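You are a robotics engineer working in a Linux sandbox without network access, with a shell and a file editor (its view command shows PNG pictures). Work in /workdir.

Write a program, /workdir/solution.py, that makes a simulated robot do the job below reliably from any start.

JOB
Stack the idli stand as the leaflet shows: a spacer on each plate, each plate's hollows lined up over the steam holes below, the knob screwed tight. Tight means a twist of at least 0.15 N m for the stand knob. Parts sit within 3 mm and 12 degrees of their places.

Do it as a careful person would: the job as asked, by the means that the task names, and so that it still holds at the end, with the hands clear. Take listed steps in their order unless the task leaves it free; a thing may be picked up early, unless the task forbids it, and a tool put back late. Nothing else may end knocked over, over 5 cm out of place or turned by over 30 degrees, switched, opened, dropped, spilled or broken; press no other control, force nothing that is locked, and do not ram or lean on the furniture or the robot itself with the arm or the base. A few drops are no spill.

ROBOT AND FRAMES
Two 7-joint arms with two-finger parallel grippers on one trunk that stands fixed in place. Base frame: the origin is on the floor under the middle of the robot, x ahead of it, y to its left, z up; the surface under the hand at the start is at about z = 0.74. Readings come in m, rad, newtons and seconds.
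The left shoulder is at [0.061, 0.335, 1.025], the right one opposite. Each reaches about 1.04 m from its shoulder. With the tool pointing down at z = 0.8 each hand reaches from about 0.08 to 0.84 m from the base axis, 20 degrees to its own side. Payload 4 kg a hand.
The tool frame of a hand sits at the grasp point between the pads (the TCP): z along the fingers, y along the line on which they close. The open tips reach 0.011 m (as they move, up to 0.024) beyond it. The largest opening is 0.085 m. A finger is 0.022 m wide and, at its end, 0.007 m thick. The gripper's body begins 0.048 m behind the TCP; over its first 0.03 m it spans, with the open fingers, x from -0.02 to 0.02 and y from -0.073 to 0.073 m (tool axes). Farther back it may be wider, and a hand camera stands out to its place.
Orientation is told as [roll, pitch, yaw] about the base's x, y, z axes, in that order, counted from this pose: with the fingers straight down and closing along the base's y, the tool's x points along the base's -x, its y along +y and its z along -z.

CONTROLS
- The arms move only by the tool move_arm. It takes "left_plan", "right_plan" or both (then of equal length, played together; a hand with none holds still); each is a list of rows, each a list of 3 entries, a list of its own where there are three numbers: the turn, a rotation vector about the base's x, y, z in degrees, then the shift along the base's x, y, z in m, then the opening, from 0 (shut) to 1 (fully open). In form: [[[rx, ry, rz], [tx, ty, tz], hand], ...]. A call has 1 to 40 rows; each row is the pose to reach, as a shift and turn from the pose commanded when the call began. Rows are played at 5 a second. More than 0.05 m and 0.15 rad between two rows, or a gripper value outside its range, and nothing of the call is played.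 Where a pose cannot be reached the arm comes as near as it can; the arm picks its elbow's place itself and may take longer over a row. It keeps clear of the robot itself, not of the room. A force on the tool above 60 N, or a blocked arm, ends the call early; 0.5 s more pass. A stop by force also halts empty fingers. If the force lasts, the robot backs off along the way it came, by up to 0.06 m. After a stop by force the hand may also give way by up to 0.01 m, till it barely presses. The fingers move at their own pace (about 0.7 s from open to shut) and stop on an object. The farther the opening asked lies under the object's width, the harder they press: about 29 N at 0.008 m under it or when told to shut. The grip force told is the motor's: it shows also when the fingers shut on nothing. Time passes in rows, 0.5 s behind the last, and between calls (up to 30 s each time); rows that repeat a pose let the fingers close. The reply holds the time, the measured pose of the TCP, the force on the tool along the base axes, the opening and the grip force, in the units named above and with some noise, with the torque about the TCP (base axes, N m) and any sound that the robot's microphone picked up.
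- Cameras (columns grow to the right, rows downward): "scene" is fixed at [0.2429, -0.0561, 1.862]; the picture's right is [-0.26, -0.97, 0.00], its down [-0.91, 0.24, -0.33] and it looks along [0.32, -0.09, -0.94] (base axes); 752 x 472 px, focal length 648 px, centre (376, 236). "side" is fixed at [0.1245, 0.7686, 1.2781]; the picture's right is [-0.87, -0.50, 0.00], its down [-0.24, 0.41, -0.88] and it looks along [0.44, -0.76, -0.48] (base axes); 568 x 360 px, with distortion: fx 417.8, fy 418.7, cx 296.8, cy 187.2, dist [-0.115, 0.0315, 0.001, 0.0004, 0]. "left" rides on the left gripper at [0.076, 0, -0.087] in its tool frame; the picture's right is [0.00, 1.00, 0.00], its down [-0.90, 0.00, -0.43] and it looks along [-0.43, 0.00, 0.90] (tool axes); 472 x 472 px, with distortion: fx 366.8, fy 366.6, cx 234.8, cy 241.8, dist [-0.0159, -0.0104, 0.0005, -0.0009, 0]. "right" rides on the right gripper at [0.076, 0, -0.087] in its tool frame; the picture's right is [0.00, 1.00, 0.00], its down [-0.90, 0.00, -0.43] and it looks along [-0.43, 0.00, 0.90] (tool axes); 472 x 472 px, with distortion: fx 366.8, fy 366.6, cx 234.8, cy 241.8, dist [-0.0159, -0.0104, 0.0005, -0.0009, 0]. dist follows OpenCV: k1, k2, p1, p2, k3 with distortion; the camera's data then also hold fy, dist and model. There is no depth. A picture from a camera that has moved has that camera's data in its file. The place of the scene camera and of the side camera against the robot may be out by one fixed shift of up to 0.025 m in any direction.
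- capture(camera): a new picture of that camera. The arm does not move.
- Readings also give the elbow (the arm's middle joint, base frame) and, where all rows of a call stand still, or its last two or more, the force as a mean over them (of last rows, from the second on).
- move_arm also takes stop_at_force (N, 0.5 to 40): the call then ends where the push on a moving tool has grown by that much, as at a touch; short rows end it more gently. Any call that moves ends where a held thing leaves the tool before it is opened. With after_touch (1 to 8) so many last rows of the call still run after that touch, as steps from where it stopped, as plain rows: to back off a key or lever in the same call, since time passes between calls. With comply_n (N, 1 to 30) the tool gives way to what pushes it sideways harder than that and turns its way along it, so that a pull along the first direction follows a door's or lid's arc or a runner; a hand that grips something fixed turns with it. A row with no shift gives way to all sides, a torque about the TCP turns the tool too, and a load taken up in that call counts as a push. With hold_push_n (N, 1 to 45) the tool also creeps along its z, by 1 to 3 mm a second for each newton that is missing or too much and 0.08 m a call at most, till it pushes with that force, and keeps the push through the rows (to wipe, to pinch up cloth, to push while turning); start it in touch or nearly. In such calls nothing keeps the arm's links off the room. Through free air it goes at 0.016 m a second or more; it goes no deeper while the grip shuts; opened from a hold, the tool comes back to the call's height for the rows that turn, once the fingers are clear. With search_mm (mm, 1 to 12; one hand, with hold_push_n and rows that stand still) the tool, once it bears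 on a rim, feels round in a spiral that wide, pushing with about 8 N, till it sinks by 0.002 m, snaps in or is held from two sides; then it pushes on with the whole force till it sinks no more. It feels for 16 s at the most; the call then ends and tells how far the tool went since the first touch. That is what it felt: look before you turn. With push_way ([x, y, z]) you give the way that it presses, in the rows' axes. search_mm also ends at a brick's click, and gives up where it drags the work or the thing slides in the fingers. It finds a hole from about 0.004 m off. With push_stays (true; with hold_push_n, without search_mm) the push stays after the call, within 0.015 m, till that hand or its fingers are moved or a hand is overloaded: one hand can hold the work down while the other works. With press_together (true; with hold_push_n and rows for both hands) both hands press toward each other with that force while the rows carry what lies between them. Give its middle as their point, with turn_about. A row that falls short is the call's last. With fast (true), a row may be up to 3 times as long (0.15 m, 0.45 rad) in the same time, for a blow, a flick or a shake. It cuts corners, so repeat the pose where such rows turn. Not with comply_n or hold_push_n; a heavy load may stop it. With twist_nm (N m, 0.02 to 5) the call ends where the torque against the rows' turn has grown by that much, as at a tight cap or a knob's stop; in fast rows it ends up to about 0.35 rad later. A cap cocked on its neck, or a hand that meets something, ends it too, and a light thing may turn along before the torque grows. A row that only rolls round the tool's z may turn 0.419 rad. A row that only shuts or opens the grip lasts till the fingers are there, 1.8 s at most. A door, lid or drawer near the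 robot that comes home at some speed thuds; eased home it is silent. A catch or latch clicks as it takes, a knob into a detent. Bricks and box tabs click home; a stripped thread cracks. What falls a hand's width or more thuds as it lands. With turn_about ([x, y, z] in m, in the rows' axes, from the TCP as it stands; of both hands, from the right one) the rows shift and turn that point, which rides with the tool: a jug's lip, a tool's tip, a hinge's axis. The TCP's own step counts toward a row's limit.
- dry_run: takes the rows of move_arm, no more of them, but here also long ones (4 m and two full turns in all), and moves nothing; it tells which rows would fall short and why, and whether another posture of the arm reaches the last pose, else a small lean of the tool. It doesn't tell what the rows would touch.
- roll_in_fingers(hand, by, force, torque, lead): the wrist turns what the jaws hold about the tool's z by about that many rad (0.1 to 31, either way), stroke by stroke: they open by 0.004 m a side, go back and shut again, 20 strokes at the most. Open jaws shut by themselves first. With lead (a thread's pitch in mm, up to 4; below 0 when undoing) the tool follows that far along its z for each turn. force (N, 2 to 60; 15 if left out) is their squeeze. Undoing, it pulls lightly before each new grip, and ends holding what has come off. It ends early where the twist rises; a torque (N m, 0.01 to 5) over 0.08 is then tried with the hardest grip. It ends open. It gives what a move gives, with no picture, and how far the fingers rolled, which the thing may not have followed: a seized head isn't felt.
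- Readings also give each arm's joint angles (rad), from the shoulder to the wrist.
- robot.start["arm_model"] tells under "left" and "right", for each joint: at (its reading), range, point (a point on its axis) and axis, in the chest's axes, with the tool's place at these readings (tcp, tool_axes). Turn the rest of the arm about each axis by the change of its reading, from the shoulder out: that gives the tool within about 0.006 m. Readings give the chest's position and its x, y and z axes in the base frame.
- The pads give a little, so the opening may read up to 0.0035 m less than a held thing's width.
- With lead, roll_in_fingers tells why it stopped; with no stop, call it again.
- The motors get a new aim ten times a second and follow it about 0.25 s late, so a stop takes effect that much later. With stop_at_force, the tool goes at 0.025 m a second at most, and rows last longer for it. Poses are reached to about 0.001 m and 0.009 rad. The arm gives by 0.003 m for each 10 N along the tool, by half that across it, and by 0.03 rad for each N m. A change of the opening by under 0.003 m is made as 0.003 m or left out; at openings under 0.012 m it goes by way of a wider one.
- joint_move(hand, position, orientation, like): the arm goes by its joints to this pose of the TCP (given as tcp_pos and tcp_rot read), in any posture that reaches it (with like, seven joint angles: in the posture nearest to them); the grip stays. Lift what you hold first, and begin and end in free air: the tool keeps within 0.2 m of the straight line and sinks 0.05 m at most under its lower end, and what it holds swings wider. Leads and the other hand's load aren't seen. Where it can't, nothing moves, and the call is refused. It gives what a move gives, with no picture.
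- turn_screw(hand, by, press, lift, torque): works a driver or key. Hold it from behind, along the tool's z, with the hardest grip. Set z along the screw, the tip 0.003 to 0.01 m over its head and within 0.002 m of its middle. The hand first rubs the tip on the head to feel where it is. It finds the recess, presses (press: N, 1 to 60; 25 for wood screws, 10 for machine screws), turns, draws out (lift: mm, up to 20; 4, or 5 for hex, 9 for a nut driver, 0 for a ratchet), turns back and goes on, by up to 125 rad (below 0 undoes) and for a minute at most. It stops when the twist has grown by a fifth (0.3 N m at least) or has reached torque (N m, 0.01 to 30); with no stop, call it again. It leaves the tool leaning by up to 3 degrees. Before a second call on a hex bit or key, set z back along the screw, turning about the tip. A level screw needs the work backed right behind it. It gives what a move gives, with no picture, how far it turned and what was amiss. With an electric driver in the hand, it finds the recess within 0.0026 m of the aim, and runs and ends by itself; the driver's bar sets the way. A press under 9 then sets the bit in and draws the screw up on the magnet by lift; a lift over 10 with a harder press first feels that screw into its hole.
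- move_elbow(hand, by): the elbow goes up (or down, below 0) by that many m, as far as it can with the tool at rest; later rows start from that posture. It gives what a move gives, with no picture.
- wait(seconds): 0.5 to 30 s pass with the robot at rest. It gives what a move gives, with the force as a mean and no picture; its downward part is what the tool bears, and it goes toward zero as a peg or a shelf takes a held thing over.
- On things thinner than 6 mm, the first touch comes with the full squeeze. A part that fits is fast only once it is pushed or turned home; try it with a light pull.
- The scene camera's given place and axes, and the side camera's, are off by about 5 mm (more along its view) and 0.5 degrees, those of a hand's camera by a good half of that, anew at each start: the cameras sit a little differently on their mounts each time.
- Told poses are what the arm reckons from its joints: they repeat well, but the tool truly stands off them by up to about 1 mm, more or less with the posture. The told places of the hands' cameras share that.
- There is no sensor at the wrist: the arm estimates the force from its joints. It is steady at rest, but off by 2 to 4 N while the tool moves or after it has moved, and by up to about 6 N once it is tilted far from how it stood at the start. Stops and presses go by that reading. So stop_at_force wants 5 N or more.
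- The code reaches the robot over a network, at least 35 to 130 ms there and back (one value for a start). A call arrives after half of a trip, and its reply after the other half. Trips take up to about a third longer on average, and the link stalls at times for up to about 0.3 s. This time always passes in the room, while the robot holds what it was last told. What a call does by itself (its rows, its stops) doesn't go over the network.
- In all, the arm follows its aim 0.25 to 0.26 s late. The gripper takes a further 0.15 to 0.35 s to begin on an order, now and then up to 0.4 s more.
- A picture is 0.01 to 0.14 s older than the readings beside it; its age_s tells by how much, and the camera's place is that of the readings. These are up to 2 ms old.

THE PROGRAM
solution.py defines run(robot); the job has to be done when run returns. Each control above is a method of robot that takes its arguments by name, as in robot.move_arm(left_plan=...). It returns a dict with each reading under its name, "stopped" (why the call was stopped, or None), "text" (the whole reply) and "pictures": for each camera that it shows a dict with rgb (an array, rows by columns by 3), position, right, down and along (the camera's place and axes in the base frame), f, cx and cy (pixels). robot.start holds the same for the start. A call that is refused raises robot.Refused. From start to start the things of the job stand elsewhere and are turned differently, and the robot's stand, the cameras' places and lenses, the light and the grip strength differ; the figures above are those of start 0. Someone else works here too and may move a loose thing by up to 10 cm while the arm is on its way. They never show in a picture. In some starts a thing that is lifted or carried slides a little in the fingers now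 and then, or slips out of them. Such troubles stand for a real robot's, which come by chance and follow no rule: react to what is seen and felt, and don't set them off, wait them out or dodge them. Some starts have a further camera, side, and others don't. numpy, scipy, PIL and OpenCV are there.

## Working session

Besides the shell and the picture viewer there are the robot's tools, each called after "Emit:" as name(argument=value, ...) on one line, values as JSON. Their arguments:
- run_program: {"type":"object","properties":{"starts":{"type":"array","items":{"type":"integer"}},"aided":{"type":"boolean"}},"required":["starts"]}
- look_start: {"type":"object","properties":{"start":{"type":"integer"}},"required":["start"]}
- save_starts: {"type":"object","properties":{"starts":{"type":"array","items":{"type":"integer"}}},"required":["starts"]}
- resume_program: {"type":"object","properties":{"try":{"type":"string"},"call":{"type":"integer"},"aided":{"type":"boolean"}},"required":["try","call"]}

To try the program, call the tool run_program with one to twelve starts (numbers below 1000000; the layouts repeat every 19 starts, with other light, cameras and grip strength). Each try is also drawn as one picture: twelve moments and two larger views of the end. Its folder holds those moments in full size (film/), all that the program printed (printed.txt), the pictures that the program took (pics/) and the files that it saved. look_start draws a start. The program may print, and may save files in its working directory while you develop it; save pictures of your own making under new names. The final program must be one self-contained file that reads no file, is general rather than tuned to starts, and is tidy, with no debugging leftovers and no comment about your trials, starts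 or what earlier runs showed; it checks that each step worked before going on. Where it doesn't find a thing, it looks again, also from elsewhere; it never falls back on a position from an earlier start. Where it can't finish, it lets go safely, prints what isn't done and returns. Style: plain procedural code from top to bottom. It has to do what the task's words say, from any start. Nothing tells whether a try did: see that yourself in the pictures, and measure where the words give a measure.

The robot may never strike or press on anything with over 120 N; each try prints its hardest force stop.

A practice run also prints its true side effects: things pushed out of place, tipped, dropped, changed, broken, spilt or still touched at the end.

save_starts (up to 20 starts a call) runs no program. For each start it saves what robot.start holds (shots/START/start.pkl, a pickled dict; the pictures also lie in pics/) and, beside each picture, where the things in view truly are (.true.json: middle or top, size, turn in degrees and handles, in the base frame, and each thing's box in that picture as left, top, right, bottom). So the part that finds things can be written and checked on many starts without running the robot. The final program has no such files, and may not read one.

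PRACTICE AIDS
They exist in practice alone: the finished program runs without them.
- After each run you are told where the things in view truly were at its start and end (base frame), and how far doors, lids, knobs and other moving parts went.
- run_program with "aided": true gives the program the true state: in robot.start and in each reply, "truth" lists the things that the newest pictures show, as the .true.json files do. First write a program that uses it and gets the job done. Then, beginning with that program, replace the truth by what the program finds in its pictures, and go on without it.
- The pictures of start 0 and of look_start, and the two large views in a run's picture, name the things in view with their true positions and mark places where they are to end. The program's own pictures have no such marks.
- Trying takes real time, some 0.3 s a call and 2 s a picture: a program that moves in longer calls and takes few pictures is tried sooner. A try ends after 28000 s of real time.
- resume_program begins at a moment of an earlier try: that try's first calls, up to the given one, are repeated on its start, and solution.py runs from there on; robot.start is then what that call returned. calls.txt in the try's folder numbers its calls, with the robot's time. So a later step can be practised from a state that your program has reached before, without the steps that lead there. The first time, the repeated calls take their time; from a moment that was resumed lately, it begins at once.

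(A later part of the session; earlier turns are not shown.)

Emit:
run_program(starts=[0,9,10,12,13,16], aided=true)

```text
start 0: the program ran to its end; ended at 757 s after 389 calls; force stops 0; side effects: none; picture: runs/019_start0/film.png
truly, at the start (base frame, m): idli stand base middle [0.679, -0.045, 0.824], turned 95.0 degrees; idli plate middle [0.71, 0.148, 0.754], turned 94.0 degrees; plate spacer middle [0.539, -0.175, 0.748], turned 108.0 degrees; idli plate middle [0.7, -0.25, 0.754], turned 65.0 degrees; plate spacer middle [0.575, 0.027, 0.748], turned -140.0 degrees; idli plate middle [0.684, 0.379, 0.754], turned 5.0 degrees; plate spacer middle [0.532, -0.283, 0.748], turned 133.0 degrees; idli plate middle [0.596, -0.445, 0.754], turned 119.0 degrees; plate spacer middle [0.456, -0.057, 0.748], turned -15.0 degrees; stand knob middle [0.509, 0.081, 0.755], turned -61.0 degrees
truly, at the end (base frame, m): idli stand base middle [0.682, -0.041, 0.824], turned 87.0 degrees; idli plate middle [0.683, -0.041, 0.77], turned 86.0 degrees; plate spacer middle [0.683, -0.041, 0.792], turned 69.0 degrees; idli plate middle [0.683, -0.041, 0.802], turned 42.0 degrees; plate spacer middle [0.683, -0.041, 0.888], turned -149.0 degrees; idli plate middle [0.682, -0.04, 0.834], turned 0.0 degrees; plate spacer middle [0.683, -0.041, 0.856], turned 94.0 degrees; idli plate middle [0.683, -0.041, 0.866], turned 134.0 degrees; plate spacer middle [0.683, -0.041, 0.824], turned 32.0 degrees; stand knob middle [0.682, -0.041, 0.911], turned -136.0 degrees
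8] watch -0.1j True
[435] peck 0j 2.6 ((0.9+0.1j), 5.9, 'tilt', 1, 'yaw', 209)
[441] peck (2.6+0j) 0.3 
[447] peck 0j 2.9 ((0.8+0.4j), 6.2, 'tilt', 1, 'yaw', 208)
[453] strokes ('right', array([   0.6797,   -0.0423,    0.9127, -105.    ,  -10.    ]), 120) 2.679675874272837
[463] stand (0.6796-0.0415j) 52.3 9 (-0.4+0.5j)
[477] free 120 [-0.3, -2.3, 6.2] 0.06
[490] free 240 [1.6, 0.4, 6.0] 0.03
[503] free 360 [0.9, -0.3, 7.7] -0.07
[516] free 480 [0.2, 0.8, 7.3] -0.08
[530] free 600 [-1.1, 1.4, 6.9] -0.03
[543] free 720 [-2.7, 0.1, 5.7] 0.11
[556] free 840 [-0.1, -1.0, 6.8] 0.03
[569] free 960 [-1.0, 0.7, 6.6] 0.13
[583] free 1080 [-0.3, 0.6, 6.4] -0.03
[596] free 1200 [-0.7, -1.0, 7.4] -0.05
[609] free 1320 [0.5, 0.5, 7.5] -0.06
[622] free 1440 [0.7, -0.9, 6.5] 0.05
[636] free 1560 [-1.0, 0.7, 6.8] 0.07
[649] free 1680 [1.8, 1.0, 6.1] 0.02
[662] free 1800 [1.3, 0.6, 6.6] -0.03
[674] free 1890 [-0.3, 1.0, 7.7] -0.09
[677] knob 1890 ([0.68, -0.041, 0.912], 179.0) ([0.68, -0.041], 94.0) rel 85.0 [93.0, 49.0, 7.0, 142.0]
[689] step 1905 [-3.6, -1.8, 17.5] 0.1 0.9065 None
[691] step 1920 [-3.6, -2.7, 18.7] 0.05 0.9062 None
[692] step 1935 [-2.2, -1.0, 17.3] 0.04 0.9061 None
[693] step 1950 [-3.4, -0.4, 17.6] 0.05 0.9061 None
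[695] step 1965 [-2.4, -1.5, 18.5] 0.03 0.906 None
[696] step 1980 [-1.6, -0.9, 17.7] 0.06 0.9059 None
[698] step 1995 [-1.5, 0.0, 17.0] 0.03 0.9058 None
[699] step 2010 [1.3, 0.8, 17.4] -0.13 0.9057 None
[703] knob 2010 ([0.681, -0.041, 0.912], 59.0) ([0.681, -0.041], 94.0) rel 325.0 [93.0, 49.0, 7.0, 142.0]
[715] step 2025 [-2.5, -1.1, 16.5] 0.02 0.9061 None
[716] step 2040 [-3.4, -2.9, 16.2] -0.01 0.906 None
[717] step 2055 [-1.7, -1.8, 15.9] -0.05 0.9058 None
[719] step 2070 [-0.3, 0.8, 14.2] 0.03 0.9056 None
[720] step 2085 [-2.0, -1.0, 15.5] 0.0 0.9056 None
[722] step 2100 [-1.2, -2.0, 15.5] -0.01 0.9055 None
[723] step 2115 [-0.7, -0.9, 15.2] -0.04 0.9056 None
[724] step 2130 [-1.9, -1.7, 14.7] 0.04 0.9055 None
[728] knob 2130 ([0.681, -0.04, 0.911], -61.0) ([0.681, -0.04], 94.0) rel 205.0 [93.0, 49.0, 7.0, 142.0]
[741] step 2145 [-4.5, -1.3, 17.0] 0.12 0.9046 None
[742] step 2160 [-5.4, -1.0, 16.4] 0.03 0.9046 None
[744] step 2175 [-4.2, 0.0, 16.7] 0.12 0.9045 None
[745] step 2190 [-2.8, -0.8, 15.7] 0.24 0.9045 2.4
[746] step 2205 [1.1, 1.5, 14.7] 0.16 0.9044 6.8
[752] knob 2205 ([0.682, -0.041, 0.911], -136.0) ([0.682, -0.041], 87.0) rel 137.0 [86.0, 42.0, 0.0, 134.0]
Done: the stand is stacked and the knob tightened with 0.17 N m.

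start 9: the program ran to its end; ended at 378 s after 227 calls; force stops 0; side effects: none; picture: runs/019_start9/film.png
truly, at the start (base frame, m): idli stand base middle [0.66, 0.05, 0.824], turned 90.0 degrees; idli plate middle [0.658, 0.253, 0.754], turned 89.0 degrees; plate spacer middle [0.533, 0.361, 0.748], turned -115.0 degrees; idli plate middle [0.7, -0.15, 0.754], turned 65.0 degrees; plate spacer middle [0.49, -0.18, 0.748], turned -12.0 degrees; idli plate middle [0.679, 0.515, 0.754], turned -84.0 degrees; plate spacer middle [0.45, 0.127, 0.748], turned -51.0 degrees; idli plate middle [0.565, -0.337, 0.754], turned 85.0 degrees; plate spacer middle [0.56, 0.001, 0.748], turned -27.0 degrees; stand knob middle [0.484, 0.005, 0.755], turned -150.0 degrees
truly, at the end (base frame, m): idli stand base middle [0.66, 0.05, 0.824], turned 90.0 degrees; idli plate middle [0.661, 0.05, 0.77], turned 89.0 degrees; plate spacer middle [0.533, 0.361, 0.748], turned -115.0 degrees; idli plate middle [0.661, 0.05, 0.802], turned 52.0 degrees; plate spacer middle [0.49, -0.18, 0.748], turned -12.0 degrees; idli plate middle [0.679, 0.515, 0.754], turned -84.0 degrees; plate spacer middle [0.661, 0.051, 0.792], turned 10.0 degrees; idli plate middle [0.565, -0.337, 0.754], turned 85.0 degrees; plate spacer middle [0.56, 0.001, 0.748], turned -27.0 degrees; stand knob middle [0.484, 0.005, 0.755], turned -150.0 degrees
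, [0.565, -0.337, 0.754], 85.0, 0), ('spacer', [0.56, 0.001, 0.748], -27.0, 0), ('knob', [0.484, 0.005, 0.755], -150.0, 0)]
[265] stock (0.6624+0.0504j) [('plate', (0.566-0.336j)), ('plate', (0.681+0.516j)), ('spacer', (0.535+0.363j)), ('spacer', (0.49-0.179j)), ('spacer', (0.561+0.002j)), ('knob', (0.486+0.007j))]
[265] table (-0.6849999999999997, 0.6850000000000014) 0.8500000000000006 []
[276] yaw off -7.0
Setback: the rod is out of reach.
[276] TRUTH [('base', [0.66, 0.05, 0.824], 90.0, 0), ('plate', [0.661, 0.05, 0.77], 89.0, 0), ('spacer', [0.533, 0.361, 0.748], -115.0, 0), ('plate', [0.661, 0.05, 0.802], 52.0, 0), ('spacer', [0.49, -0.18, 0.748], -12.0, 0), ('plate', [0.679, 0.515, 0.754], -84.0, 0), ('spacer', [0.661, 0.051, 0.792], 10.0, 0), ('plate', [0.565, -0.337, 0.754], 85.0, 0), ('spacer', [0.56, 0.001, 0.748], -27.0, 0), ('knob', [0.484, 0.005, 0.755], -150.0, 0)]
[307] stock (0.6627+0.0502j) [('plate', (0.566-0.336j)), ('plate', (0.681+0.516j)), ('spacer', (0.534+0.363j)), ('spacer', (0.49-0.18j)), ('spacer', (0.562+0.002j)), ('knob', (0.486+0.007j))]
[307] table (-0.6799999999999997, 0.6800000000000015) 0.8500000000000006 []
[317] yaw off -7.0
Setback: the rod is out of reach.
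[317] TRUTH [('base', [0.66, 0.05, 0.824], 90.0, 0), ('plate', [0.661, 0.05, 0.77], 89.0, 0), ('spacer', [0.533, 0.361, 0.748], -115.0, 0), ('plate', [0.661, 0.05, 0.802], 52.0, 0), ('spacer', [0.49, -0.18, 0.748], -12.0, 0), ('plate', [0.679, 0.515, 0.754], -84.0, 0), ('spacer', [0.661, 0.051, 0.792], 10.0, 0), ('plate', [0.565, -0.337, 0.754], 85.0, 0), ('spacer', [0.56, 0.001, 0.748], -27.0, 0), ('knob', [0.484, 0.005, 0.755], -150.0, 0)]
[348] stock (0.6628+0.0503j) [('plate', (0.566-0.336j)), ('plate', (0.68+0.516j)), ('spacer', (0.534+0.363j)), ('spacer', (0.49-0.179j)), ('spacer', (0.562+0.002j)), ('knob', (0.486+0.007j))]
[348] table (-0.6849999999999997, 0.6900000000000015) 0.8500000000000006 []
[359] yaw off -7.0
Setback: the rod is out of reach.
[359] TRUTH [('base', [0.66, 0.05, 0.824], 90.0, 0), ('plate', [0.661, 0.05, 0.77], 89.0, 0), ('spacer', [0.533, 0.361, 0.748], -115.0, 0), ('plate', [0.661, 0.05, 0.802], 52.0, 0), ('spacer', [0.49, -0.18, 0.748], -12.0, 0), ('plate', [0.679, 0.515, 0.754], -84.0, 0), ('spacer', [0.661, 0.051, 0.792], 10.0, 0), ('plate', [0.565, -0.337, 0.754], 85.0, 0), ('spacer', [0.56, 0.001, 0.748], -27.0, 0), ('knob', [0.484, 0.005, 0.755], -150.0, 0)]
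Not done: spacer, plate, spacer, plate, spacer, knob, tightening the knob

start 10: the program ran to its end; ended at 498 s after 293 calls; force stops 0; side effects: none; picture: runs/019_start10/film.png
truly, at the start (base frame, m): idli stand base middle [0.472, -0.012, 0.824], turned 18.0 degrees; idli plate middle [0.577, 0.232, 0.754], turned 103.0 degrees; plate spacer middle [0.585, -0.05, 0.748], turned 146.0 degrees; idli plate middle [0.605, -0.235, 0.754], turned -93.0 degrees; plate spacer middle [0.337, -0.227, 0.748], turned -11.0 degrees; idli plate middle [0.398, 0.325, 0.754], turned 119.0 degrees; plate spacer middle [0.364, -0.019, 0.748], turned 95.0 degrees; idli plate middle [0.514, -0.503, 0.754], turned 179.0 degrees; plate spacer middle [0.321, -0.047, 0.748], turned -167.0 degrees; stand knob middle [0.429, -0.149, 0.755], turned -17.0 degrees; idli stand leaflet middle [0.833, -0.048, 0.873], turned -91.0 degrees
truly, at the end (base frame, m): idli stand base middle [0.472, -0.012, 0.824], turned 18.0 degrees; idli plate middle [0.577, 0.232, 0.754], turned 103.0 degrees; plate spacer middle [0.585, -0.05, 0.748], turned 146.0 degrees; idli plate middle [0.605, -0.235, 0.754], turned -93.0 degrees; plate spacer middle [0.337, -0.227, 0.748], turned -11.0 degrees; idli plate middle [0.398, 0.325, 0.754], turned 119.0 degrees; plate spacer middle [0.366, 0.007, 0.749], turned 36.0 degrees; idli plate middle [0.514, -0.503, 0.754], turned 179.0 degrees; plate spacer middle [0.321, -0.047, 0.748], turned -167.0 degrees; stand knob middle [0.429, -0.149, 0.755], turned -17.0 degrees
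0.149j))]
[302] stock (0.4719-0.0112j) [('plate', (0.515-0.503j)), ('plate', (0.578+0.232j)), ('plate', (0.605-0.235j)), ('plate', (0.399+0.324j)), ('spacer', (0.585-0.049j)), ('spacer', (0.337-0.226j)), ('spacer', (0.322-0.046j)), ('knob', (0.429-0.149j))]
[336] stock (0.4719-0.0112j) [('plate', (0.515-0.503j)), ('plate', (0.605-0.235j)), ('plate', (0.578+0.232j)), ('plate', (0.399+0.324j)), ('spacer', (0.585-0.05j)), ('spacer', (0.337-0.226j)), ('spacer', (0.322-0.046j)), ('knob', (0.429-0.149j))]
[336] table (-0.6799999999999997, 0.6800000000000015) 0.7350000000000005 ['spacer']
Setback: not to be seen: spacer.
[359] TRUTH [('base', [0.472, -0.012, 0.824], 18.0, 0), ('plate', [0.577, 0.232, 0.754], 103.0, 0), ('spacer', [0.585, -0.05, 0.748], 146.0, 0), ('plate', [0.605, -0.235, 0.754], -93.0, 0), ('spacer', [0.337, -0.227, 0.748], -11.0, 0), ('plate', [0.398, 0.325, 0.754], 119.0, 0), ('spacer', [0.366, 0.007, 0.749], 36.0, 90), ('plate', [0.514, -0.503, 0.754], 179.0, 0), ('spacer', [0.321, -0.047, 0.748], -167.0, 0), ('knob', [0.429, -0.149, 0.755], -17.0, 0)]
[390] stock (0.4717-0.0108j) [('plate', (0.515-0.503j)), ('plate', (0.578+0.232j)), ('plate', (0.606-0.235j)), ('plate', (0.399+0.324j)), ('spacer', (0.585-0.049j)), ('spacer', (0.337-0.226j)), ('spacer', (0.322-0.046j)), ('knob', (0.429-0.148j))]
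[418] stock (0.4716-0.0112j) [('plate', (0.515-0.503j)), ('plate', (0.578+0.232j)), ('plate', (0.606-0.235j)), ('plate', (0.399+0.324j)), ('spacer', (0.585-0.049j)), ('spacer', (0.337-0.226j)), ('spacer', (0.321-0.046j)), ('knob', (0.429-0.149j))]
[454] stock (0.4716-0.0112j) [('plate', (0.515-0.503j)), ('plate', (0.605-0.235j)), ('plate', (0.578+0.231j)), ('plate', (0.399+0.324j)), ('spacer', (0.585-0.05j)), ('spacer', (0.337-0.226j)), ('spacer', (0.321-0.046j)), ('knob', (0.429-0.149j))]
[454] table (-0.6799999999999997, 0.6800000000000015) 0.7350000000000005 ['spacer']
Setback: not to be seen: spacer.
[480] TRUTH [('base', [0.472, -0.012, 0.824], 18.0, 0), ('plate', [0.577, 0.232, 0.754], 103.0, 0), ('spacer', [0.585, -0.05, 0.748], 146.0, 0), ('plate', [0.605, -0.235, 0.754], -93.0, 0), ('spacer', [0.337, -0.227, 0.748], -11.0, 0), ('plate', [0.398, 0.325, 0.754], 119.0, 0), ('spacer', [0.366, 0.007, 0.749], 36.0, 90), ('plate', [0.514, -0.503, 0.754], 179.0, 0), ('spacer', [0.321, -0.047, 0.748], -167.0, 0), ('knob', [0.429, -0.149, 0.755], -17.0, 0)]
Not done: plate, spacer, plate, spacer, plate, spacer, plate, spacer, knob, tightening the knob

start 12: the program ran to its end; ended at 921 s after 515 calls; force stops 0; side effects: none; picture: runs/019_start12/film.png
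truly, at the start (base frame, m): idli stand base middle [0.716, -0.043, 0.824], turned -1.0 degrees; idli plate middle [0.68, 0.173, 0.754], turned 112.0 degrees; plate spacer middle [0.524, -0.233, 0.748], turned -177.0 degrees; idli plate middle [0.697, -0.254, 0.754], turned 76.0 degrees; plate spacer middle [0.428, -0.073, 0.748], turned -74.0 degrees; idli plate middle [0.529, 0.326, 0.754], turned 118.0 degrees; plate spacer middle [0.518, -0.058, 0.748], turned 136.0 degrees; idli plate middle [0.496, -0.407, 0.754], turned 92.0 degrees; plate spacer middle [0.515, -0.173, 0.748], turned 129.0 degrees; stand knob middle [0.43, -0.157, 0.755], turned -165.0 degrees
truly, at the end (base frame, m): idli stand base middle [0.721, -0.034, 0.824], turned -19.0 degrees; idli plate middle [0.722, -0.034, 0.802], turned 104.0 degrees; plate spacer middle [0.722, -0.033, 0.856], turned 105.0 degrees; idli plate middle [0.722, -0.034, 0.77], turned 58.0 degrees; plate spacer middle [0.722, -0.034, 0.888], turned -151.0 degrees; idli plate middle [0.722, -0.033, 0.834], turned 147.0 degrees; plate spacer middle [0.722, -0.033, 0.792], turned 89.0 degrees; idli plate middle [0.722, -0.033, 0.866], turned 11.0 degrees; plate spacer middle [0.722, -0.034, 0.824], turned 41.0 degrees; stand knob middle [0.721, -0.034, 0.911], turned -177.0 degrees
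1200 [-0.3, -0.5, 1.9] 0.05
[674] free 1260 [0.3, -2.2, 1.6] 0.17
[686] free 1320 [0.8, -3.0, 2.8] 0.15
[696] free 1380 [-0.5, 0.0, 4.0] 0.2
[706] free 1440 [-0.1, -2.5, 3.1] 0.2
[716] free 1500 [1.1, -1.6, 3.2] 0.19
[726] free 1560 [1.2, -0.9, 3.5] 0.01
[736] free 1620 [1.3, -0.9, 1.2] 0.17
[746] free 1680 [-0.8, -2.0, 2.9] 0.14
[756] free 1740 [1.5, -0.9, 2.7] 0.13
[766] free 1800 [0.3, -1.6, 1.7] 0.3
[776] free 1860 [1.6, -2.0, 3.0] 0.19
[787] free 1890 [-2.2, -2.8, 3.7] 0.25
[790] knob 1890 ([0.719, -0.037, 0.912], 167.0) ([0.719, -0.037], -3.0) rel 170.0 [74.0, 120.0, 163.0, 28.0]
[802] step 1905 [-4.3, -2.8, 15.9] -0.01 0.9048 None
[804] step 1920 [-3.3, -1.7, 15.7] -0.07 0.9047 None
[805] step 1935 [-1.4, -2.0, 15.1] 0.12 0.9045 None
[806] step 1950 [-1.8, -0.8, 15.1] -0.04 0.9044 None
[810] knob 1950 ([0.72, -0.037, 0.912], 107.0) ([0.72, -0.037], -3.0) rel 110.0 [74.0, 120.0, 163.0, 28.0]
[823] step 1965 [-3.3, -3.3, 15.9] 0.24 0.9041 None
[824] step 1980 [-3.0, -3.7, 14.0] 0.12 0.9039 0.0
[826] step 1995 [-0.9, -2.6, 14.6] 0.02 0.9038 None
[827] step 2010 [-1.5, -3.6, 13.9] 0.12 0.9038 None
[831] knob 2010 ([0.72, -0.036, 0.912], 47.0) ([0.72, -0.036], -3.0) rel 50.0 [73.0, 119.0, 163.0, 28.0]
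[845] step 2025 [-4.5, -2.7, 16.9] -0.09 0.9039 None
[847] step 2040 [-3.9, -2.7, 17.8] -0.04 0.9035 None
[848] step 2055 [-3.6, -2.6, 16.6] 0.12 0.9037 None
[849] step 2070 [-2.3, -2.3, 16.7] 0.17 0.9036 0.1
[853] knob 2070 ([0.72, -0.036, 0.912], -13.0) ([0.72, -0.036], -4.0) rel 351.0 [73.0, 119.0, 163.0, 27.0]
[866] step 2085 [-6.3, -4.3, 16.4] -0.02 0.9044 None
[868] step 2100 [-4.3, -2.7, 16.3] -0.01 0.9044 None
[869] step 2115 [-4.1, -3.7, 16.3] 0.1 0.9041 None
[870] step 2130 [-1.9, -2.3, 15.4] 0.1 0.9038 None
[874] knob 2130 ([0.721, -0.036, 0.911], -73.0) ([0.721, -0.036], -4.0) rel 291.0 [73.0, 119.0, 163.0, 27.0]
[887] step 2145 [-4.5, -3.8, 15.4] 0.08 0.904 None
[888] step 2160 [-2.9, -4.2, 15.1] -0.02 0.9037 None
[890] step 2175 [-2.2, -4.6, 15.9] 0.16 0.9036 None
[891] step 2190 [-2.0, -4.1, 14.4] 0.47 0.9035 0.7
[895] knob 2190 ([0.721, -0.035, 0.911], -133.0) ([0.721, -0.035], -4.0) rel 231.0 [72.0, 118.0, 162.0, 26.0]
[908] step 2205 [-3.7, -2.4, 17.1] 0.2 0.9045 1.3
[909] step 2220 [-1.4, -4.1, 15.6] 0.48 0.9043 2.2
[910] step 2235 [1.4, -1.2, 15.1] 0.32 0.904 13.8
[916] knob 2235 ([0.721, -0.034, 0.911], -177.0) ([0.721, -0.034], -19.0) rel 202.0 [58.0, 104.0, 147.0, 11.0]
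Done: the stand is stacked and the knob tightened with 0.33 N m.

start 13: the program ran to its end; ended at 720 s after 363 calls; force stops 0; side effects: none; picture: runs/019_start13/film.png
truly, at the start (base frame, m): idli stand base middle [0.581, 0.053, 0.824], turned 87.0 degrees; idli plate middle [0.605, 0.27, 0.754], turned 112.0 degrees; plate spacer middle [0.368, 0.045, 0.748], turned 40.0 degrees; idli plate middle [0.581, -0.161, 0.754], turned 77.0 degrees; plate spacer middle [0.429, 0.073, 0.748], turned -105.0 degrees; idli plate middle [0.447, 0.405, 0.754], turned 123.0 degrees; plate spacer middle [0.456, 0.011, 0.748], turned 177.0 degrees; idli plate middle [0.553, -0.419, 0.754], turned -26.0 degrees; plate spacer middle [0.401, -0.075, 0.748], turned -99.0 degrees; stand knob middle [0.418, 0.231, 0.755], turned 168.0 degrees
truly, at the end (base frame, m): idli stand base middle [0.58, 0.054, 0.824], turned 78.0 degrees; idli plate middle [0.58, 0.054, 0.802], turned 110.0 degrees; plate spacer middle [0.581, 0.054, 0.792], turned 0.0 degrees; idli plate middle [0.58, 0.054, 0.77], turned 66.0 degrees; plate spacer middle [0.58, 0.055, 0.824], turned -85.0 degrees; idli plate middle [0.58, 0.054, 0.834], turned 152.0 degrees; plate spacer middle [0.58, 0.055, 0.888], turned 167.0 degrees; idli plate middle [0.581, 0.055, 0.866], turned -72.0 degrees; plate spacer middle [0.58, 0.054, 0.856], turned -79.0 degrees; stand knob middle [0.58, 0.054, 0.911], turned 130.0 degrees; idli stand leaflet middle [0.893, -0.022, 0.873], turned -87.0 degrees
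  0.0159 -0.0601]
[456] plan knob 0.79 ('left', array([  0.4185,   0.2332,   0.7487, 210.    ,  15.    ]), array([  0.5808,   0.054 ,   0.9117, 240.    ,  15.    ]))
[458] stand (0.5814+0.0542j) 27.8 12 (0.4+1.2j)
[462] see knob ((1.1+0.6j), 0.0)
[464] see knob ((1.2+0.4j), 0.0)
[469] picked knob 0.0001 0.0316 37.7 ((1.4-0.2j), 7.5, 'tilt', 1, 'yaw', 318)
[469] low leg [0.001, -0.071, -0.131] [ -0.129   0.141  -0.16  -23.846   0.   ]
[471] watch -0.2j True
[478] peck 0j 5.0 ((1.7-0.1j), 7.3, 'tilt', 0, 'yaw', 318)
[484] strokes ('left', array([  0.5814,   0.0542,   0.9117, 255.    ,   0.    ]), 270) 0.993678243175565
[487] stand (0.581+0.0545j) 27.7 9 (1+1.5j)
[502] free 270 [-3.1, -1.1, 5.0] 0.13
[524] free 540 [-3.0, -0.9, 6.4] 0.16
[546] free 810 [-0.1, -1.7, 3.2] 0.02
[568] free 1080 [-0.8, 0.6, 4.7] 0.01
[591] free 1350 [-0.4, 0.7, 4.8] 0.0
[615] free 1620 [0.4, 0.6, 4.4] -0.07
[639] free 1890 [-1.9, -1.5, 5.4] 0.0
[643] knob 1890 ([0.581, 0.054, 0.912], 108.0) ([0.581, 0.054], 87.0) rel 21.0 [75.0, 120.0, 162.0, -62.0]
[660] step 1905 [-1.0, -1.0, 17.0] 0.08 0.9052 None
[661] step 1920 [-1.9, -0.8, 15.4] -0.01 0.9051 None
[663] step 1935 [-2.2, -0.9, 15.2] 0.1 0.9051 None
[664] step 1950 [-1.4, 0.8, 15.4] -0.04 0.905 None
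[665] step 1965 [-3.7, 0.2, 16.2] 0.11 0.9049 None
[667] step 1980 [-3.2, -0.1, 15.8] -0.06 0.9049 None
[668] step 1995 [-2.4, 0.7, 15.5] -0.1 0.9048 None
[669] step 2010 [-2.8, -0.1, 14.9] 0.0 0.9047 None
[671] step 2025 [-1.5, -0.5, 15.4] 0.03 0.9046 None
[672] step 2040 [-2.3, 0.1, 15.6] 0.05 0.9045 None
[674] step 2055 [-2.2, 1.3, 15.5] 0.04 0.9045 None
[675] step 2070 [-1.7, 0.4, 14.1] -0.02 0.9047 None
[676] step 2085 [-0.3, -0.3, 14.9] 0.11 0.9046 None
[678] step 2100 [-1.5, 0.4, 14.3] 0.01 0.9045 None
[679] step 2115 [-1.9, 0.7, 14.5] 0.07 0.9045 None
[680] step 2130 [-3.0, 0.9, 13.3] 0.02 0.9044 None
[682] step 2145 [-2.9, -0.3, 14.2] -0.01 0.9043 None
[683] step 2160 [-2.1, 0.1, 14.9] 0.07 0.9043 None
[686] knob 2160 ([0.581, 0.054, 0.911], -162.0) ([0.581, 0.054], 87.0) rel 111.0 [74.0, 119.0, 161.0, -64.0]
[703] step 2175 [-4.3, 0.0, 16.2] 0.09 0.9046 None
[704] step 2190 [-3.3, 0.0, 16.8] 0.26 0.9045 0.2
[706] step 2205 [-3.3, -0.5, 15.9] 0.3 0.9044 0.4
[707] step 2220 [-1.6, -1.2, 15.6] 0.41 0.9041 1.8
[709] step 2235 [0.2, -2.2, 13.5] 0.42 0.9031 8.4
[716] knob 2235 ([0.58, 0.054, 0.911], 130.0) ([0.58, 0.054], 78.0) rel 52.0 [66.0, 110.0, 152.0, -72.0]
Done: the stand is stacked and the knob tightened with 0.38 N m.

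start 16: the program ran to its end; ended at 476 s after 271 calls; force stops 0; side effects: none; picture: runs/019_start16/film.png
truly, at the start (base frame, m): idli stand base middle [0.445, 0.002, 0.824], turned 180.0 degrees; idli plate middle [0.561, 0.228, 0.754], turned 72.0 degrees; plate spacer middle [0.331, 0.159, 0.748], turned -68.0 degrees; idli plate middle [0.55, -0.2, 0.754], turned 65.0 degrees; plate spacer middle [0.305, -0.083, 0.748], turned -46.0 degrees; idli plate middle [0.397, 0.355, 0.754], turned 123.0 degrees; plate spacer middle [0.327, -0.036, 0.748], turned -142.0 degrees; idli plate middle [0.483, -0.388, 0.754], turned 70.0 degrees; plate spacer middle [0.361, -0.218, 0.748], turned -116.0 degrees; stand knob middle [0.361, 0.107, 0.755], turned -13.0 degrees; idli stand leaflet middle [0.827, 0.053, 0.873], turned -95.0 degrees
truly, at the end (base frame, m): idli stand base middle [0.443, 0.003, 0.824], turned 180.0 degrees; idli plate middle [0.442, 0.003, 0.802], turned 52.0 degrees; plate spacer middle [0.331, 0.159, 0.748], turned -68.0 degrees; idli plate middle [0.443, 0.003, 0.77], turned 95.0 degrees; plate spacer middle [0.443, 0.003, 0.792], turned -52.0 degrees; idli plate middle [0.443, 0.003, 0.834], turned 92.0 degrees; plate spacer middle [0.327, -0.036, 0.748], turned -142.0 degrees; idli plate middle [0.483, -0.388, 0.754], turned 70.0 degrees; plate spacer middle [0.442, 0.003, 0.824], turned -116.0 degrees; stand knob middle [0.361, 0.107, 0.755], turned -13.0 degrees
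 0.77], 95.0, 0), ('spacer', [0.443, 0.003, 0.792], -52.0, 0), ('plate', [0.443, 0.003, 0.834], 92.0, 0), ('spacer', [0.327, -0.036, 0.748], -142.0, 0), ('plate', [0.483, -0.388, 0.754], 70.0, 0), ('spacer', [0.442, 0.003, 0.824], -116.0, 0), ('knob', [0.361, 0.107, 0.755], -13.0, 0)]
[362] stock (0.4419+0.0031j) [('plate', (0.482-0.387j)), ('spacer', (0.33+0.16j)), ('spacer', (0.327-0.035j)), ('knob', (0.36+0.108j))]
[362] table (-0.6799999999999997, 0.6800000000000015) 0.7150000000000005 []
[372] yaw off 4.8
Setback: the rod is out of reach.
[372] TRUTH [('base', [0.443, 0.003, 0.824], 180.0, 0), ('plate', [0.442, 0.003, 0.802], 52.0, 0), ('spacer', [0.331, 0.159, 0.748], -68.0, 0), ('plate', [0.443, 0.003, 0.77], 95.0, 0), ('spacer', [0.443, 0.003, 0.792], -52.0, 0), ('plate', [0.443, 0.003, 0.834], 92.0, 0), ('spacer', [0.327, -0.036, 0.748], -142.0, 0), ('plate', [0.483, -0.388, 0.754], 70.0, 0), ('spacer', [0.442, 0.003, 0.824], -116.0, 0), ('knob', [0.361, 0.107, 0.755], -13.0, 0)]
[404] stock (0.442+0.0028j) [('plate', (0.482-0.387j)), ('spacer', (0.33+0.159j)), ('spacer', (0.327-0.034j)), ('knob', (0.361+0.107j))]
[404] table (-0.6799999999999997, 0.6800000000000015) 0.7150000000000005 []
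[415] yaw off 4.7
Setback: the rod is out of reach.
[415] TRUTH [('base', [0.443, 0.003, 0.824], 180.0, 0), ('plate', [0.442, 0.003, 0.802], 52.0, 0), ('spacer', [0.331, 0.159, 0.748], -68.0, 0), ('plate', [0.443, 0.003, 0.77], 95.0, 0), ('spacer', [0.443, 0.003, 0.792], -52.0, 0), ('plate', [0.443, 0.003, 0.834], 92.0, 0), ('spacer', [0.327, -0.036, 0.748], -142.0, 0), ('plate', [0.483, -0.388, 0.754], 70.0, 0), ('spacer', [0.442, 0.003, 0.824], -116.0, 0), ('knob', [0.361, 0.107, 0.755], -13.0, 0)]
[446] stock (0.4418+0.0031j) [('plate', (0.482-0.387j)), ('spacer', (0.33+0.16j)), ('spacer', (0.328-0.035j)), ('knob', (0.36+0.107j))]
[446] table (-0.6799999999999997, 0.6800000000000015) 0.7150000000000005 []
[457] yaw off 4.8
Setback: the rod is out of reach.
[457] TRUTH [('base', [0.443, 0.003, 0.824], 180.0, 0), ('plate', [0.442, 0.003, 0.802], 52.0, 0), ('spacer', [0.331, 0.159, 0.748], -68.0, 0), ('plate', [0.443, 0.003, 0.77], 95.0, 0), ('spacer', [0.443, 0.003, 0.792], -52.0, 0), ('plate', [0.443, 0.003, 0.834], 92.0, 0), ('spacer', [0.327, -0.036, 0.748], -142.0, 0), ('plate', [0.483, -0.388, 0.754], 70.0, 0), ('spacer', [0.442, 0.003, 0.824], -116.0, 0), ('knob', [0.361, 0.107, 0.755], -13.0, 0)]
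Not done: spacer, plate, spacer, knob, tightening the knob
```

```bash
cd /workdir && for s in 0 9 10 12 13 16; do echo == $s; grep -E "Setback|fell short|yaw off|picked|low leg|seat|peck" runs/019_start$s/printed.txt | cut -c1-170 | awk '!s[substr($0,7)]++' | head -42; done
```

```text
== 0
[136] picked plate 0.0005 0.0182 28.8 ((1.7+0.3j), -3.9, 'tilt', 0, 'yaw', 169)
[136] low leg [-0.028, -0.04, -0.1] [ 0.029  0.172 -0.148  0.     0.   ]
[145] peck 0j 12.9 ((1.9+0.1j), -3.8, 'tilt', 0, 'yaw', 169)
[154] seat True [0.266  0.2238 0.1413]
[175] picked spacer -0.0007 0.0172 28.3 ((0.6-0.1j), 4.4, 'tilt', 0, 'yaw', 2)
[175] low leg [0.011, -0.061, -0.111] [-0.097 -0.092 -0.16  20.769  0.   ]
[185] peck 0j 13.2 ((0.4+0.4j), 4.5, 'tilt', 1, 'yaw', 2)
[192] seat True [ 0.0777  0.0833 -0.0587]
[212] picked plate -0.0001 0.0175 28.8 ((0.4-0.7j), -3.4, 'tilt', 0, 'yaw', 350)
[212] low leg [-0.048, -0.12, -0.18] [ 0.02  -0.207 -0.148 16.364  0.   ]
[220] peck 0j 12.8 ((0.6-0.5j), -3.9, 'tilt', 0, 'yaw', 350)
[228] seat True [ 0.8098  0.428  -0.1931]
[236] yaw off -1.0
[250] picked spacer 0.0001 0.0182 28.9 ((1.4+0.9j), 4.5, 'tilt', 0, 'yaw', 119)
[250] low leg [-0.008, -0.051, -0.106] [ -0.182  -0.013  -0.16  -49.231   0.   ]
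[260] peck 0j 13.4 ((2.2-0.1j), 4.7, 'tilt', 0, 'yaw', 115)
[266] seat True [ 0.3843 -0.7248 -0.5921]
[286] picked plate -0.0005 0.0175 28.4 ((0.1+0.5j), -3.6, 'tilt', 0, 'yaw', 65)
[286] low leg [0.168, 0.096, 0.036] [ 0.002  0.205 -0.148 -0.01   0.   ]
[297] peck 0j 13.0 ((0.5-0.6j), -3.7, 'tilt', 0, 'yaw', 66)
[303] seat True [ 0.1394 -0.5029 -0.2951]
[311] yaw off -3.3
[324] picked spacer -0.0001 0.0175 28.5 ((0.8-0.1j), 4.1, 'tilt', 0, 'yaw', 43)
[324] low leg [0.097, 0.025, -0.035] [-0.072 -0.118 -0.16  14.615  0.   ]
[334] peck 0j 12.7 ((0.9+0.4j), 4.0, 'tilt', 0, 'yaw', 43)
[339] seat True [ 0.3319 -0.278   0.0348]
[359] picked plate 0.0 0.0172 29.1 ((1+0.1j), -4.4, 'tilt', 0, 'yaw', 74)
[359] low leg [0.152, 0.08, 0.02] [ -0.043  -0.207  -0.148 -12.319   0.   ]
[369] peck 0j 13.1 ((0.8-0j), -4.5, 'tilt', 0, 'yaw', 74)
[374] seat True [ 0.4785 -0.284   0.6753]
[382] yaw off 0.4
[394] picked spacer 0.0004 0.0182 28.6 ((1.3+0.1j), 4.5, 'tilt', 0, 'yaw', 310)
[394] low leg [-0.048, -0.12, -0.18] [-0.104  0.067 -0.16   0.     0.   ]
[403] peck 0j 12.6 ((2.6+0.1j), 5.0, 'tilt', 0, 'yaw', 310)
[407] seat True [ 0.2191 -0.4878 -0.3463]
[426] picked knob -0.0004 0.0317 27.5 ((0.2+0.3j), 6.4, 'tilt', 1, 'yaw', 209)
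[426] low leg [-0.032, -0.104, -0.164] [-0.158  0.113 -0.16  27.692  0.   ]
[435] peck 0j 2.6 ((0.9+0.1j), 5.9, 'tilt', 1, 'yaw', 209)
[441] peck (2.6+0j) 0.3 
[447] peck 0j 2.9 ((0.8+0.4j), 6.2, 'tilt', 1, 'yaw', 208)
== 9
[132] picked plate -0.0002 0.0172 20.7 ((2-0.8j), -3.3, 'tilt', 0, 'yaw', 179)
[132] low leg [-0.022, -0.037, -0.097] [-0.001  0.177 -0.148  0.     0.   ]
[141] peck 0j 12.7 ((1.8-1.3j), -3.9, 'tilt', 0, 'yaw', 179)
[150] seat True [ 0.0723 -0.6442  0.7334]
[172] picked spacer -0.0 0.0176 21.1 ((1.6+0j), 5.2, 'tilt', 0, 'yaw', 99)
[172] low leg [0.02, -0.034, -0.083] [ -0.145   0.052  -0.16  -41.538   0.   ]
[182] peck 0j 13.2 ((1.6-1.6j), 4.6, 'tilt', 0, 'yaw', 99)
[189] seat True [0.3068 0.5223 0.4213]
[209] picked plate 0.0002 0.0176 21.0 ((0.1+0.4j), -2.5, 'tilt', 0, 'yaw', 351)
[209] low leg [-0.048, -0.12, -0.18] [ 0.04  -0.201 -0.148 20.732  0.   ]
[217] peck 0j 13.1 ((-1.1+0.8j), -2.5, 'tilt', 0, 'yaw', 358)
[224] seat True [ 0.5682  0.1614 -0.1968]
[233] yaw off -7.5
Setback: the rod is out of reach.
[276] yaw off -7.0
== 10
[124] picked spacer 0.0003 0.0181 31.0 ((1+0.5j), 4.4, 'tilt', 0, 'yaw', 230)
[124] low leg [-0.024, -0.096, -0.156] [-0.053 -0.151  0.012  0.     0.   ]
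[127] move fell short left [  0.372   0.004   0.941 225.     25.   ] [ 0.0005  0.0004 -0.1082] ['stopped in row 4 (left hand): the held thing left the tool; the commanded
Setback: a part slipped out of the left hand.
Setback: not to be seen: spacer.
== 12
[130] picked plate 0.0004 0.0173 34.5 ((-1.5+0.2j), -3.4, 'tilt', 0, 'yaw', 1)
[130] low leg [-0.01, -0.028, -0.088] [-0.015 -0.173 -0.148  0.     0.   ]
[139] peck 0j 12.8 ((-1.2-0j), -2.8, 'tilt', 0, 'yaw', 1)
[147] seat True [ 0.4677 -0.1803  0.7714]
[169] picked spacer -0.0003 0.0176 34.5 ((-1.1+0.5j), 5.6, 'tilt', 0, 'yaw', 32)
[169] low leg [0.003, -0.054, -0.103] [-0.147 -0.013 -0.16  22.308  0.   ]
[179] peck 0j 12.3 ((-2+0.5j), 4.7, 'tilt', 0, 'yaw', 32)
[186] seat True [ 0.1135 -0.0584  0.19  ]
[206] picked plate -0.0001 0.0176 34.2 ((-0.1+0.4j), -2.4, 'tilt', 0, 'yaw', 172)
[206] low leg [-0.037, -0.109, -0.169] [-0.034  0.204 -0.148 -8.257  0.   ]
[215] peck 0j 12.6 ((-0.4-0.3j), -2.1, 'tilt', 0, 'yaw', 173)
[222] seat True [ 0.4326  0.2025 -0.3695]
[230] yaw off -1.3
[244] picked spacer 0.0004 0.0176 34.4 ((0.6+0.6j), 5.1, 'tilt', 0, 'yaw', 8)
[244] low leg [0.039, -0.021, -0.075] [-0.129 -0.085 -0.16  38.462  0.   ]
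[253] peck 0j 2.5 ((-0.8-0.3j), 4.8, 'tilt', 1, 'yaw', 6)
[259] peck (2.6+0j) 0.1 
[266] peck 0j 13.2 ((-1.1-0.5j), 5.5, 'tilt', 3, 'yaw', 4)
[272] seat True [-0.0563 -0.4856  0.7289]
[292] picked plate -0.0002 0.0176 34.8 ((-0.3-0.4j), -2.4, 'tilt', 0, 'yaw', 223)
[292] low leg [0.153, 0.081, 0.021] [ -0.097   0.188  -0.148 -25.037   0.   ]
[303] peck 0j 13.1 ((-0.1+0.4j), -2.6, 'tilt', 0, 'yaw', 222)
[309] seat True [ 0.1516 -0.8781 -0.8695]
[317] yaw off 1.6
[331] picked spacer 0.0004 0.0176 34.9 ((0.2+0.6j), 5.4, 'tilt', 0, 'yaw', 63)
[331] low leg [0.085, 0.013, -0.047] [-0.099 -0.099 -0.16  30.769  0.   ]
[341] peck 0j 12.4 ((-0.4-0.3j), 4.7, 'tilt', 1, 'yaw', 63)
[346] seat True [ 0.1968 -0.7217  0.5331]
[365] picked plate -0.0001 0.0176 34.7 ((-0.1+1.2j), -3.2, 'tilt', 0, 'yaw', 332)
[365] low leg [0.173, 0.101, 0.041] [-0.108 -0.18  -0.148 30.11   0.   ]
[376] peck 0j 13.8 ((-1.5-0.3j), -3.9, 'tilt', 1, 'yaw', 332)
[381] seat True [ 0.2117 -0.5318  0.9313]
[388] yaw off 0.6
[402] picked spacer -0.0006 0.0179 34.2 ((-1.2+0.9j), 4.6, 'tilt', 0, 'yaw', 166)
[402] low leg [0.057, -0.015, -0.075] [-0.186 -0.023 -0.16  38.462  0.   ]
[412] peck 0j 11.8 ((-1.6-0.1j), 4.1, 'tilt', 1, 'yaw', 166)
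[415] seat True [ 0.075  -0.6828  1.236 ]
[435] picked knob -0.0003 0.0317 33.2 ((0.9+0.2j), 7.2, 'tilt', 0, 'yaw', 300)
[435] low leg [0.072, -0.0, -0.06] [ -0.177  -0.072  -0.16  -36.923   0.   ]
[445] peck 0j 5.1 ((1.1+0.3j), 7.4, 'tilt', 0, 'yaw', 300)
== 13
[130] picked plate -0.0001 0.0175 39.7 ((0.4+0.5j), -2.6, 'tilt', 0, 'yaw', 331)
[130] low leg [-0.009, -0.021, -0.081] [ 0.001 -0.176 -0.148  0.     0.   ]
[139] peck 0j 12.8 ((-0.3+0.8j), -2.9, 'tilt', 0, 'yaw', 330)
[147] seat True [ 0.399   0.1685 -0.0411]
[169] picked spacer 0.0003 0.018 40.3 ((0.8-0j), 5.4, 'tilt', 0, 'yaw', 264)
[169] low leg [-0.026, -0.044, -0.087] [-0.191 -0.007 -0.16  26.923  0.   ]
[178] peck 0j 12.6 ((0.7+0.1j), 4.9, 'tilt', 0, 'yaw', 265)
[185] seat True [ 0.6102 -0.0467  0.0711]
[204] picked plate 0.0 0.0173 39.8 ((1+0.2j), -2.8, 'tilt', 0, 'yaw', 217)
[204] low leg [-0.037, -0.109, -0.169] [ 0.024  0.205 -0.148 -7.752  0.   ]
[213] peck 0j 13.3 ((1.4-0.8j), -2.5, 'tilt', 0, 'yaw', 217)
[220] seat True [ 0.3668 -0.3531  0.032 ]
[228] yaw off -0.0
[248] picked spacer 0.0004 0.0175 39.4 ((0.1-0.9j), 5.2, 'tilt', 0, 'yaw', 315)
[248] low leg [-0.036, -0.104, -0.164] [ -0.139   0.018  -0.16  -27.692   0.   ]
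[257] peck 0j 13.1 ((-0.5+0.4j), 5.3, 'tilt', 0, 'yaw', 314)
[264] seat True [-0.0977  0.6481 -0.1689]
[289] picked plate 0.0001 0.0175 39.1 ((0.7-0.2j), -2.9, 'tilt', 0, 'yaw', 257)
[289] low leg [0.01, -0.062, -0.016] [ -0.112   0.297  -0.148 -35.518   0.   ]
[299] peck 0j 12.8 (-0.1j, -3.0, 'tilt', 0, 'yaw', 255)
[305] seat True [ 0.522  -0.3725  0.1303]
[313] yaw off 2.5
[327] picked spacer 0.0003 0.018 40.0 ((1.1-0.3j), 5.0, 'tilt', 0, 'yaw', 51)
[327] low leg [-0.025, -0.035, -0.095] [ -0.161  -0.115  -0.16  -26.923   0.   ]
[336] peck 0j 13.1 ((0.6+0.3j), 5.4, 'tilt', 0, 'yaw', 51)
[341] seat True [0.0092 0.0222 0.1557]
[361] picked plate 0.0003 0.018 39.8 ((0.8+0.2j), -3.1, 'tilt', 0, 'yaw', 199)
[361] low leg [0.219, 0.147, 0.087] [-0.012 -0.206 -0.148 15.943  0.   ]
[372] peck 0j 13.0 ((1.3+0.4j), -3.7, 'tilt', 0, 'yaw', 199)
[376] seat True [0.416  0.2874 0.5051]
[384] yaw off -0.5
[403] picked spacer -0.0003 0.018 39.7 ((2.4-0.4j), 4.8, 'tilt', 0, 'yaw', 162)
[403] low leg [-0.045, -0.117, -0.177] [-0.124 -0.041 -0.16   0.     0.   ]
[411] peck 0j 0.4 ((2.5-0.1j), 5.6, 'tilt', 1, 'yaw', 162)
[416] peck (2.6+0j) 0.3 
[422] peck 0j 0.1 ((2.6-0.7j), 5.3, 'tilt', 1, 'yaw', 162)
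[427] peck (1.3+2.3j) 0.2 
[433] peck (-1.3+2.3j) -0.1 
[439] peck (-2.6+0j) 13.2 
[443] seat True [-0.2721  0.0159 -0.0601]
[469] picked knob 0.0001 0.0316 37.7 ((1.4-0.2j), 7.5, 'tilt', 1, 'yaw', 318)
[469] low leg [0.001, -0.071, -0.131] [ -0.129   0.141  -0.16  -23.846   0.   ]
== 16
[135] picked plate 0.0002 0.018 19.9 ((-0.5-0.4j), -3.8, 'tilt', 0, 'yaw', 305)
[135] low leg [0.005, -0.009, -0.069] [  0.081  -0.156  -0.148 -23.077   0.   ]
[144] peck 0j 12.6 ((0.4-0.3j), -3.7, 'tilt', 0, 'yaw', 305)
[153] seat True [-0.585   0.067   0.5781]
[182] picked spacer 0.0006 0.018 19.6 ((0.9-0.4j), 4.1, 'tilt', 0, 'yaw', 269)
[182] low leg [-0.04, -0.087, -0.139] [-0.131 -0.081 -0.16   0.     0.   ]
[192] peck 0j 12.7 ((1.5-0.4j), 4.4, 'tilt', 1, 'yaw', 263)
[199] seat True [-0.1008 -0.3291  0.5656]
[226] picked plate 0.0002 0.0172 20.7 ((-0.6+0.7j), -3.7, 'tilt', 0, 'yaw', 178)
[226] low leg [-0.002, -0.074, -0.134] [ 0.097  0.185 -0.148 17.741  0.   ]
[235] peck 0j 13.0 ((-0.2+0.8j), -3.4, 'tilt', 0, 'yaw', 179)
[242] seat True [-0.0446 -0.2632  0.1045]
[250] yaw off -1.8
[265] picked spacer 0.0005 0.018 19.9 ((0.3+0.2j), 4.2, 'tilt', 0, 'yaw', 94)
[265] low leg [0.019, -0.035, -0.083] [-0.059 -0.159 -0.16   0.     0.   ]
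[274] peck 0j 12.8 ((0.3+0.1j), 4.4, 'tilt', 0, 'yaw', 94)
[281] seat True [ 0.1112 -0.0859  0.3087]
[304] picked plate 0.0008 0.0176 19.6 ((0.1-0.2j), -3.3, 'tilt', 0, 'yaw', 258)
[304] low leg [0.052, 0.007, -0.034] [-0.033  0.253 -0.148 18.93   0.   ]
[314] peck 0j 13.2 ((-0.2+0.3j), -3.2, 'tilt', 0, 'yaw', 253)
[320] seat True [ 0.0846 -0.3915  0.0053]
[330] yaw off 4.8
Setback: the rod is out of reach.
[415] yaw off 4.7
```

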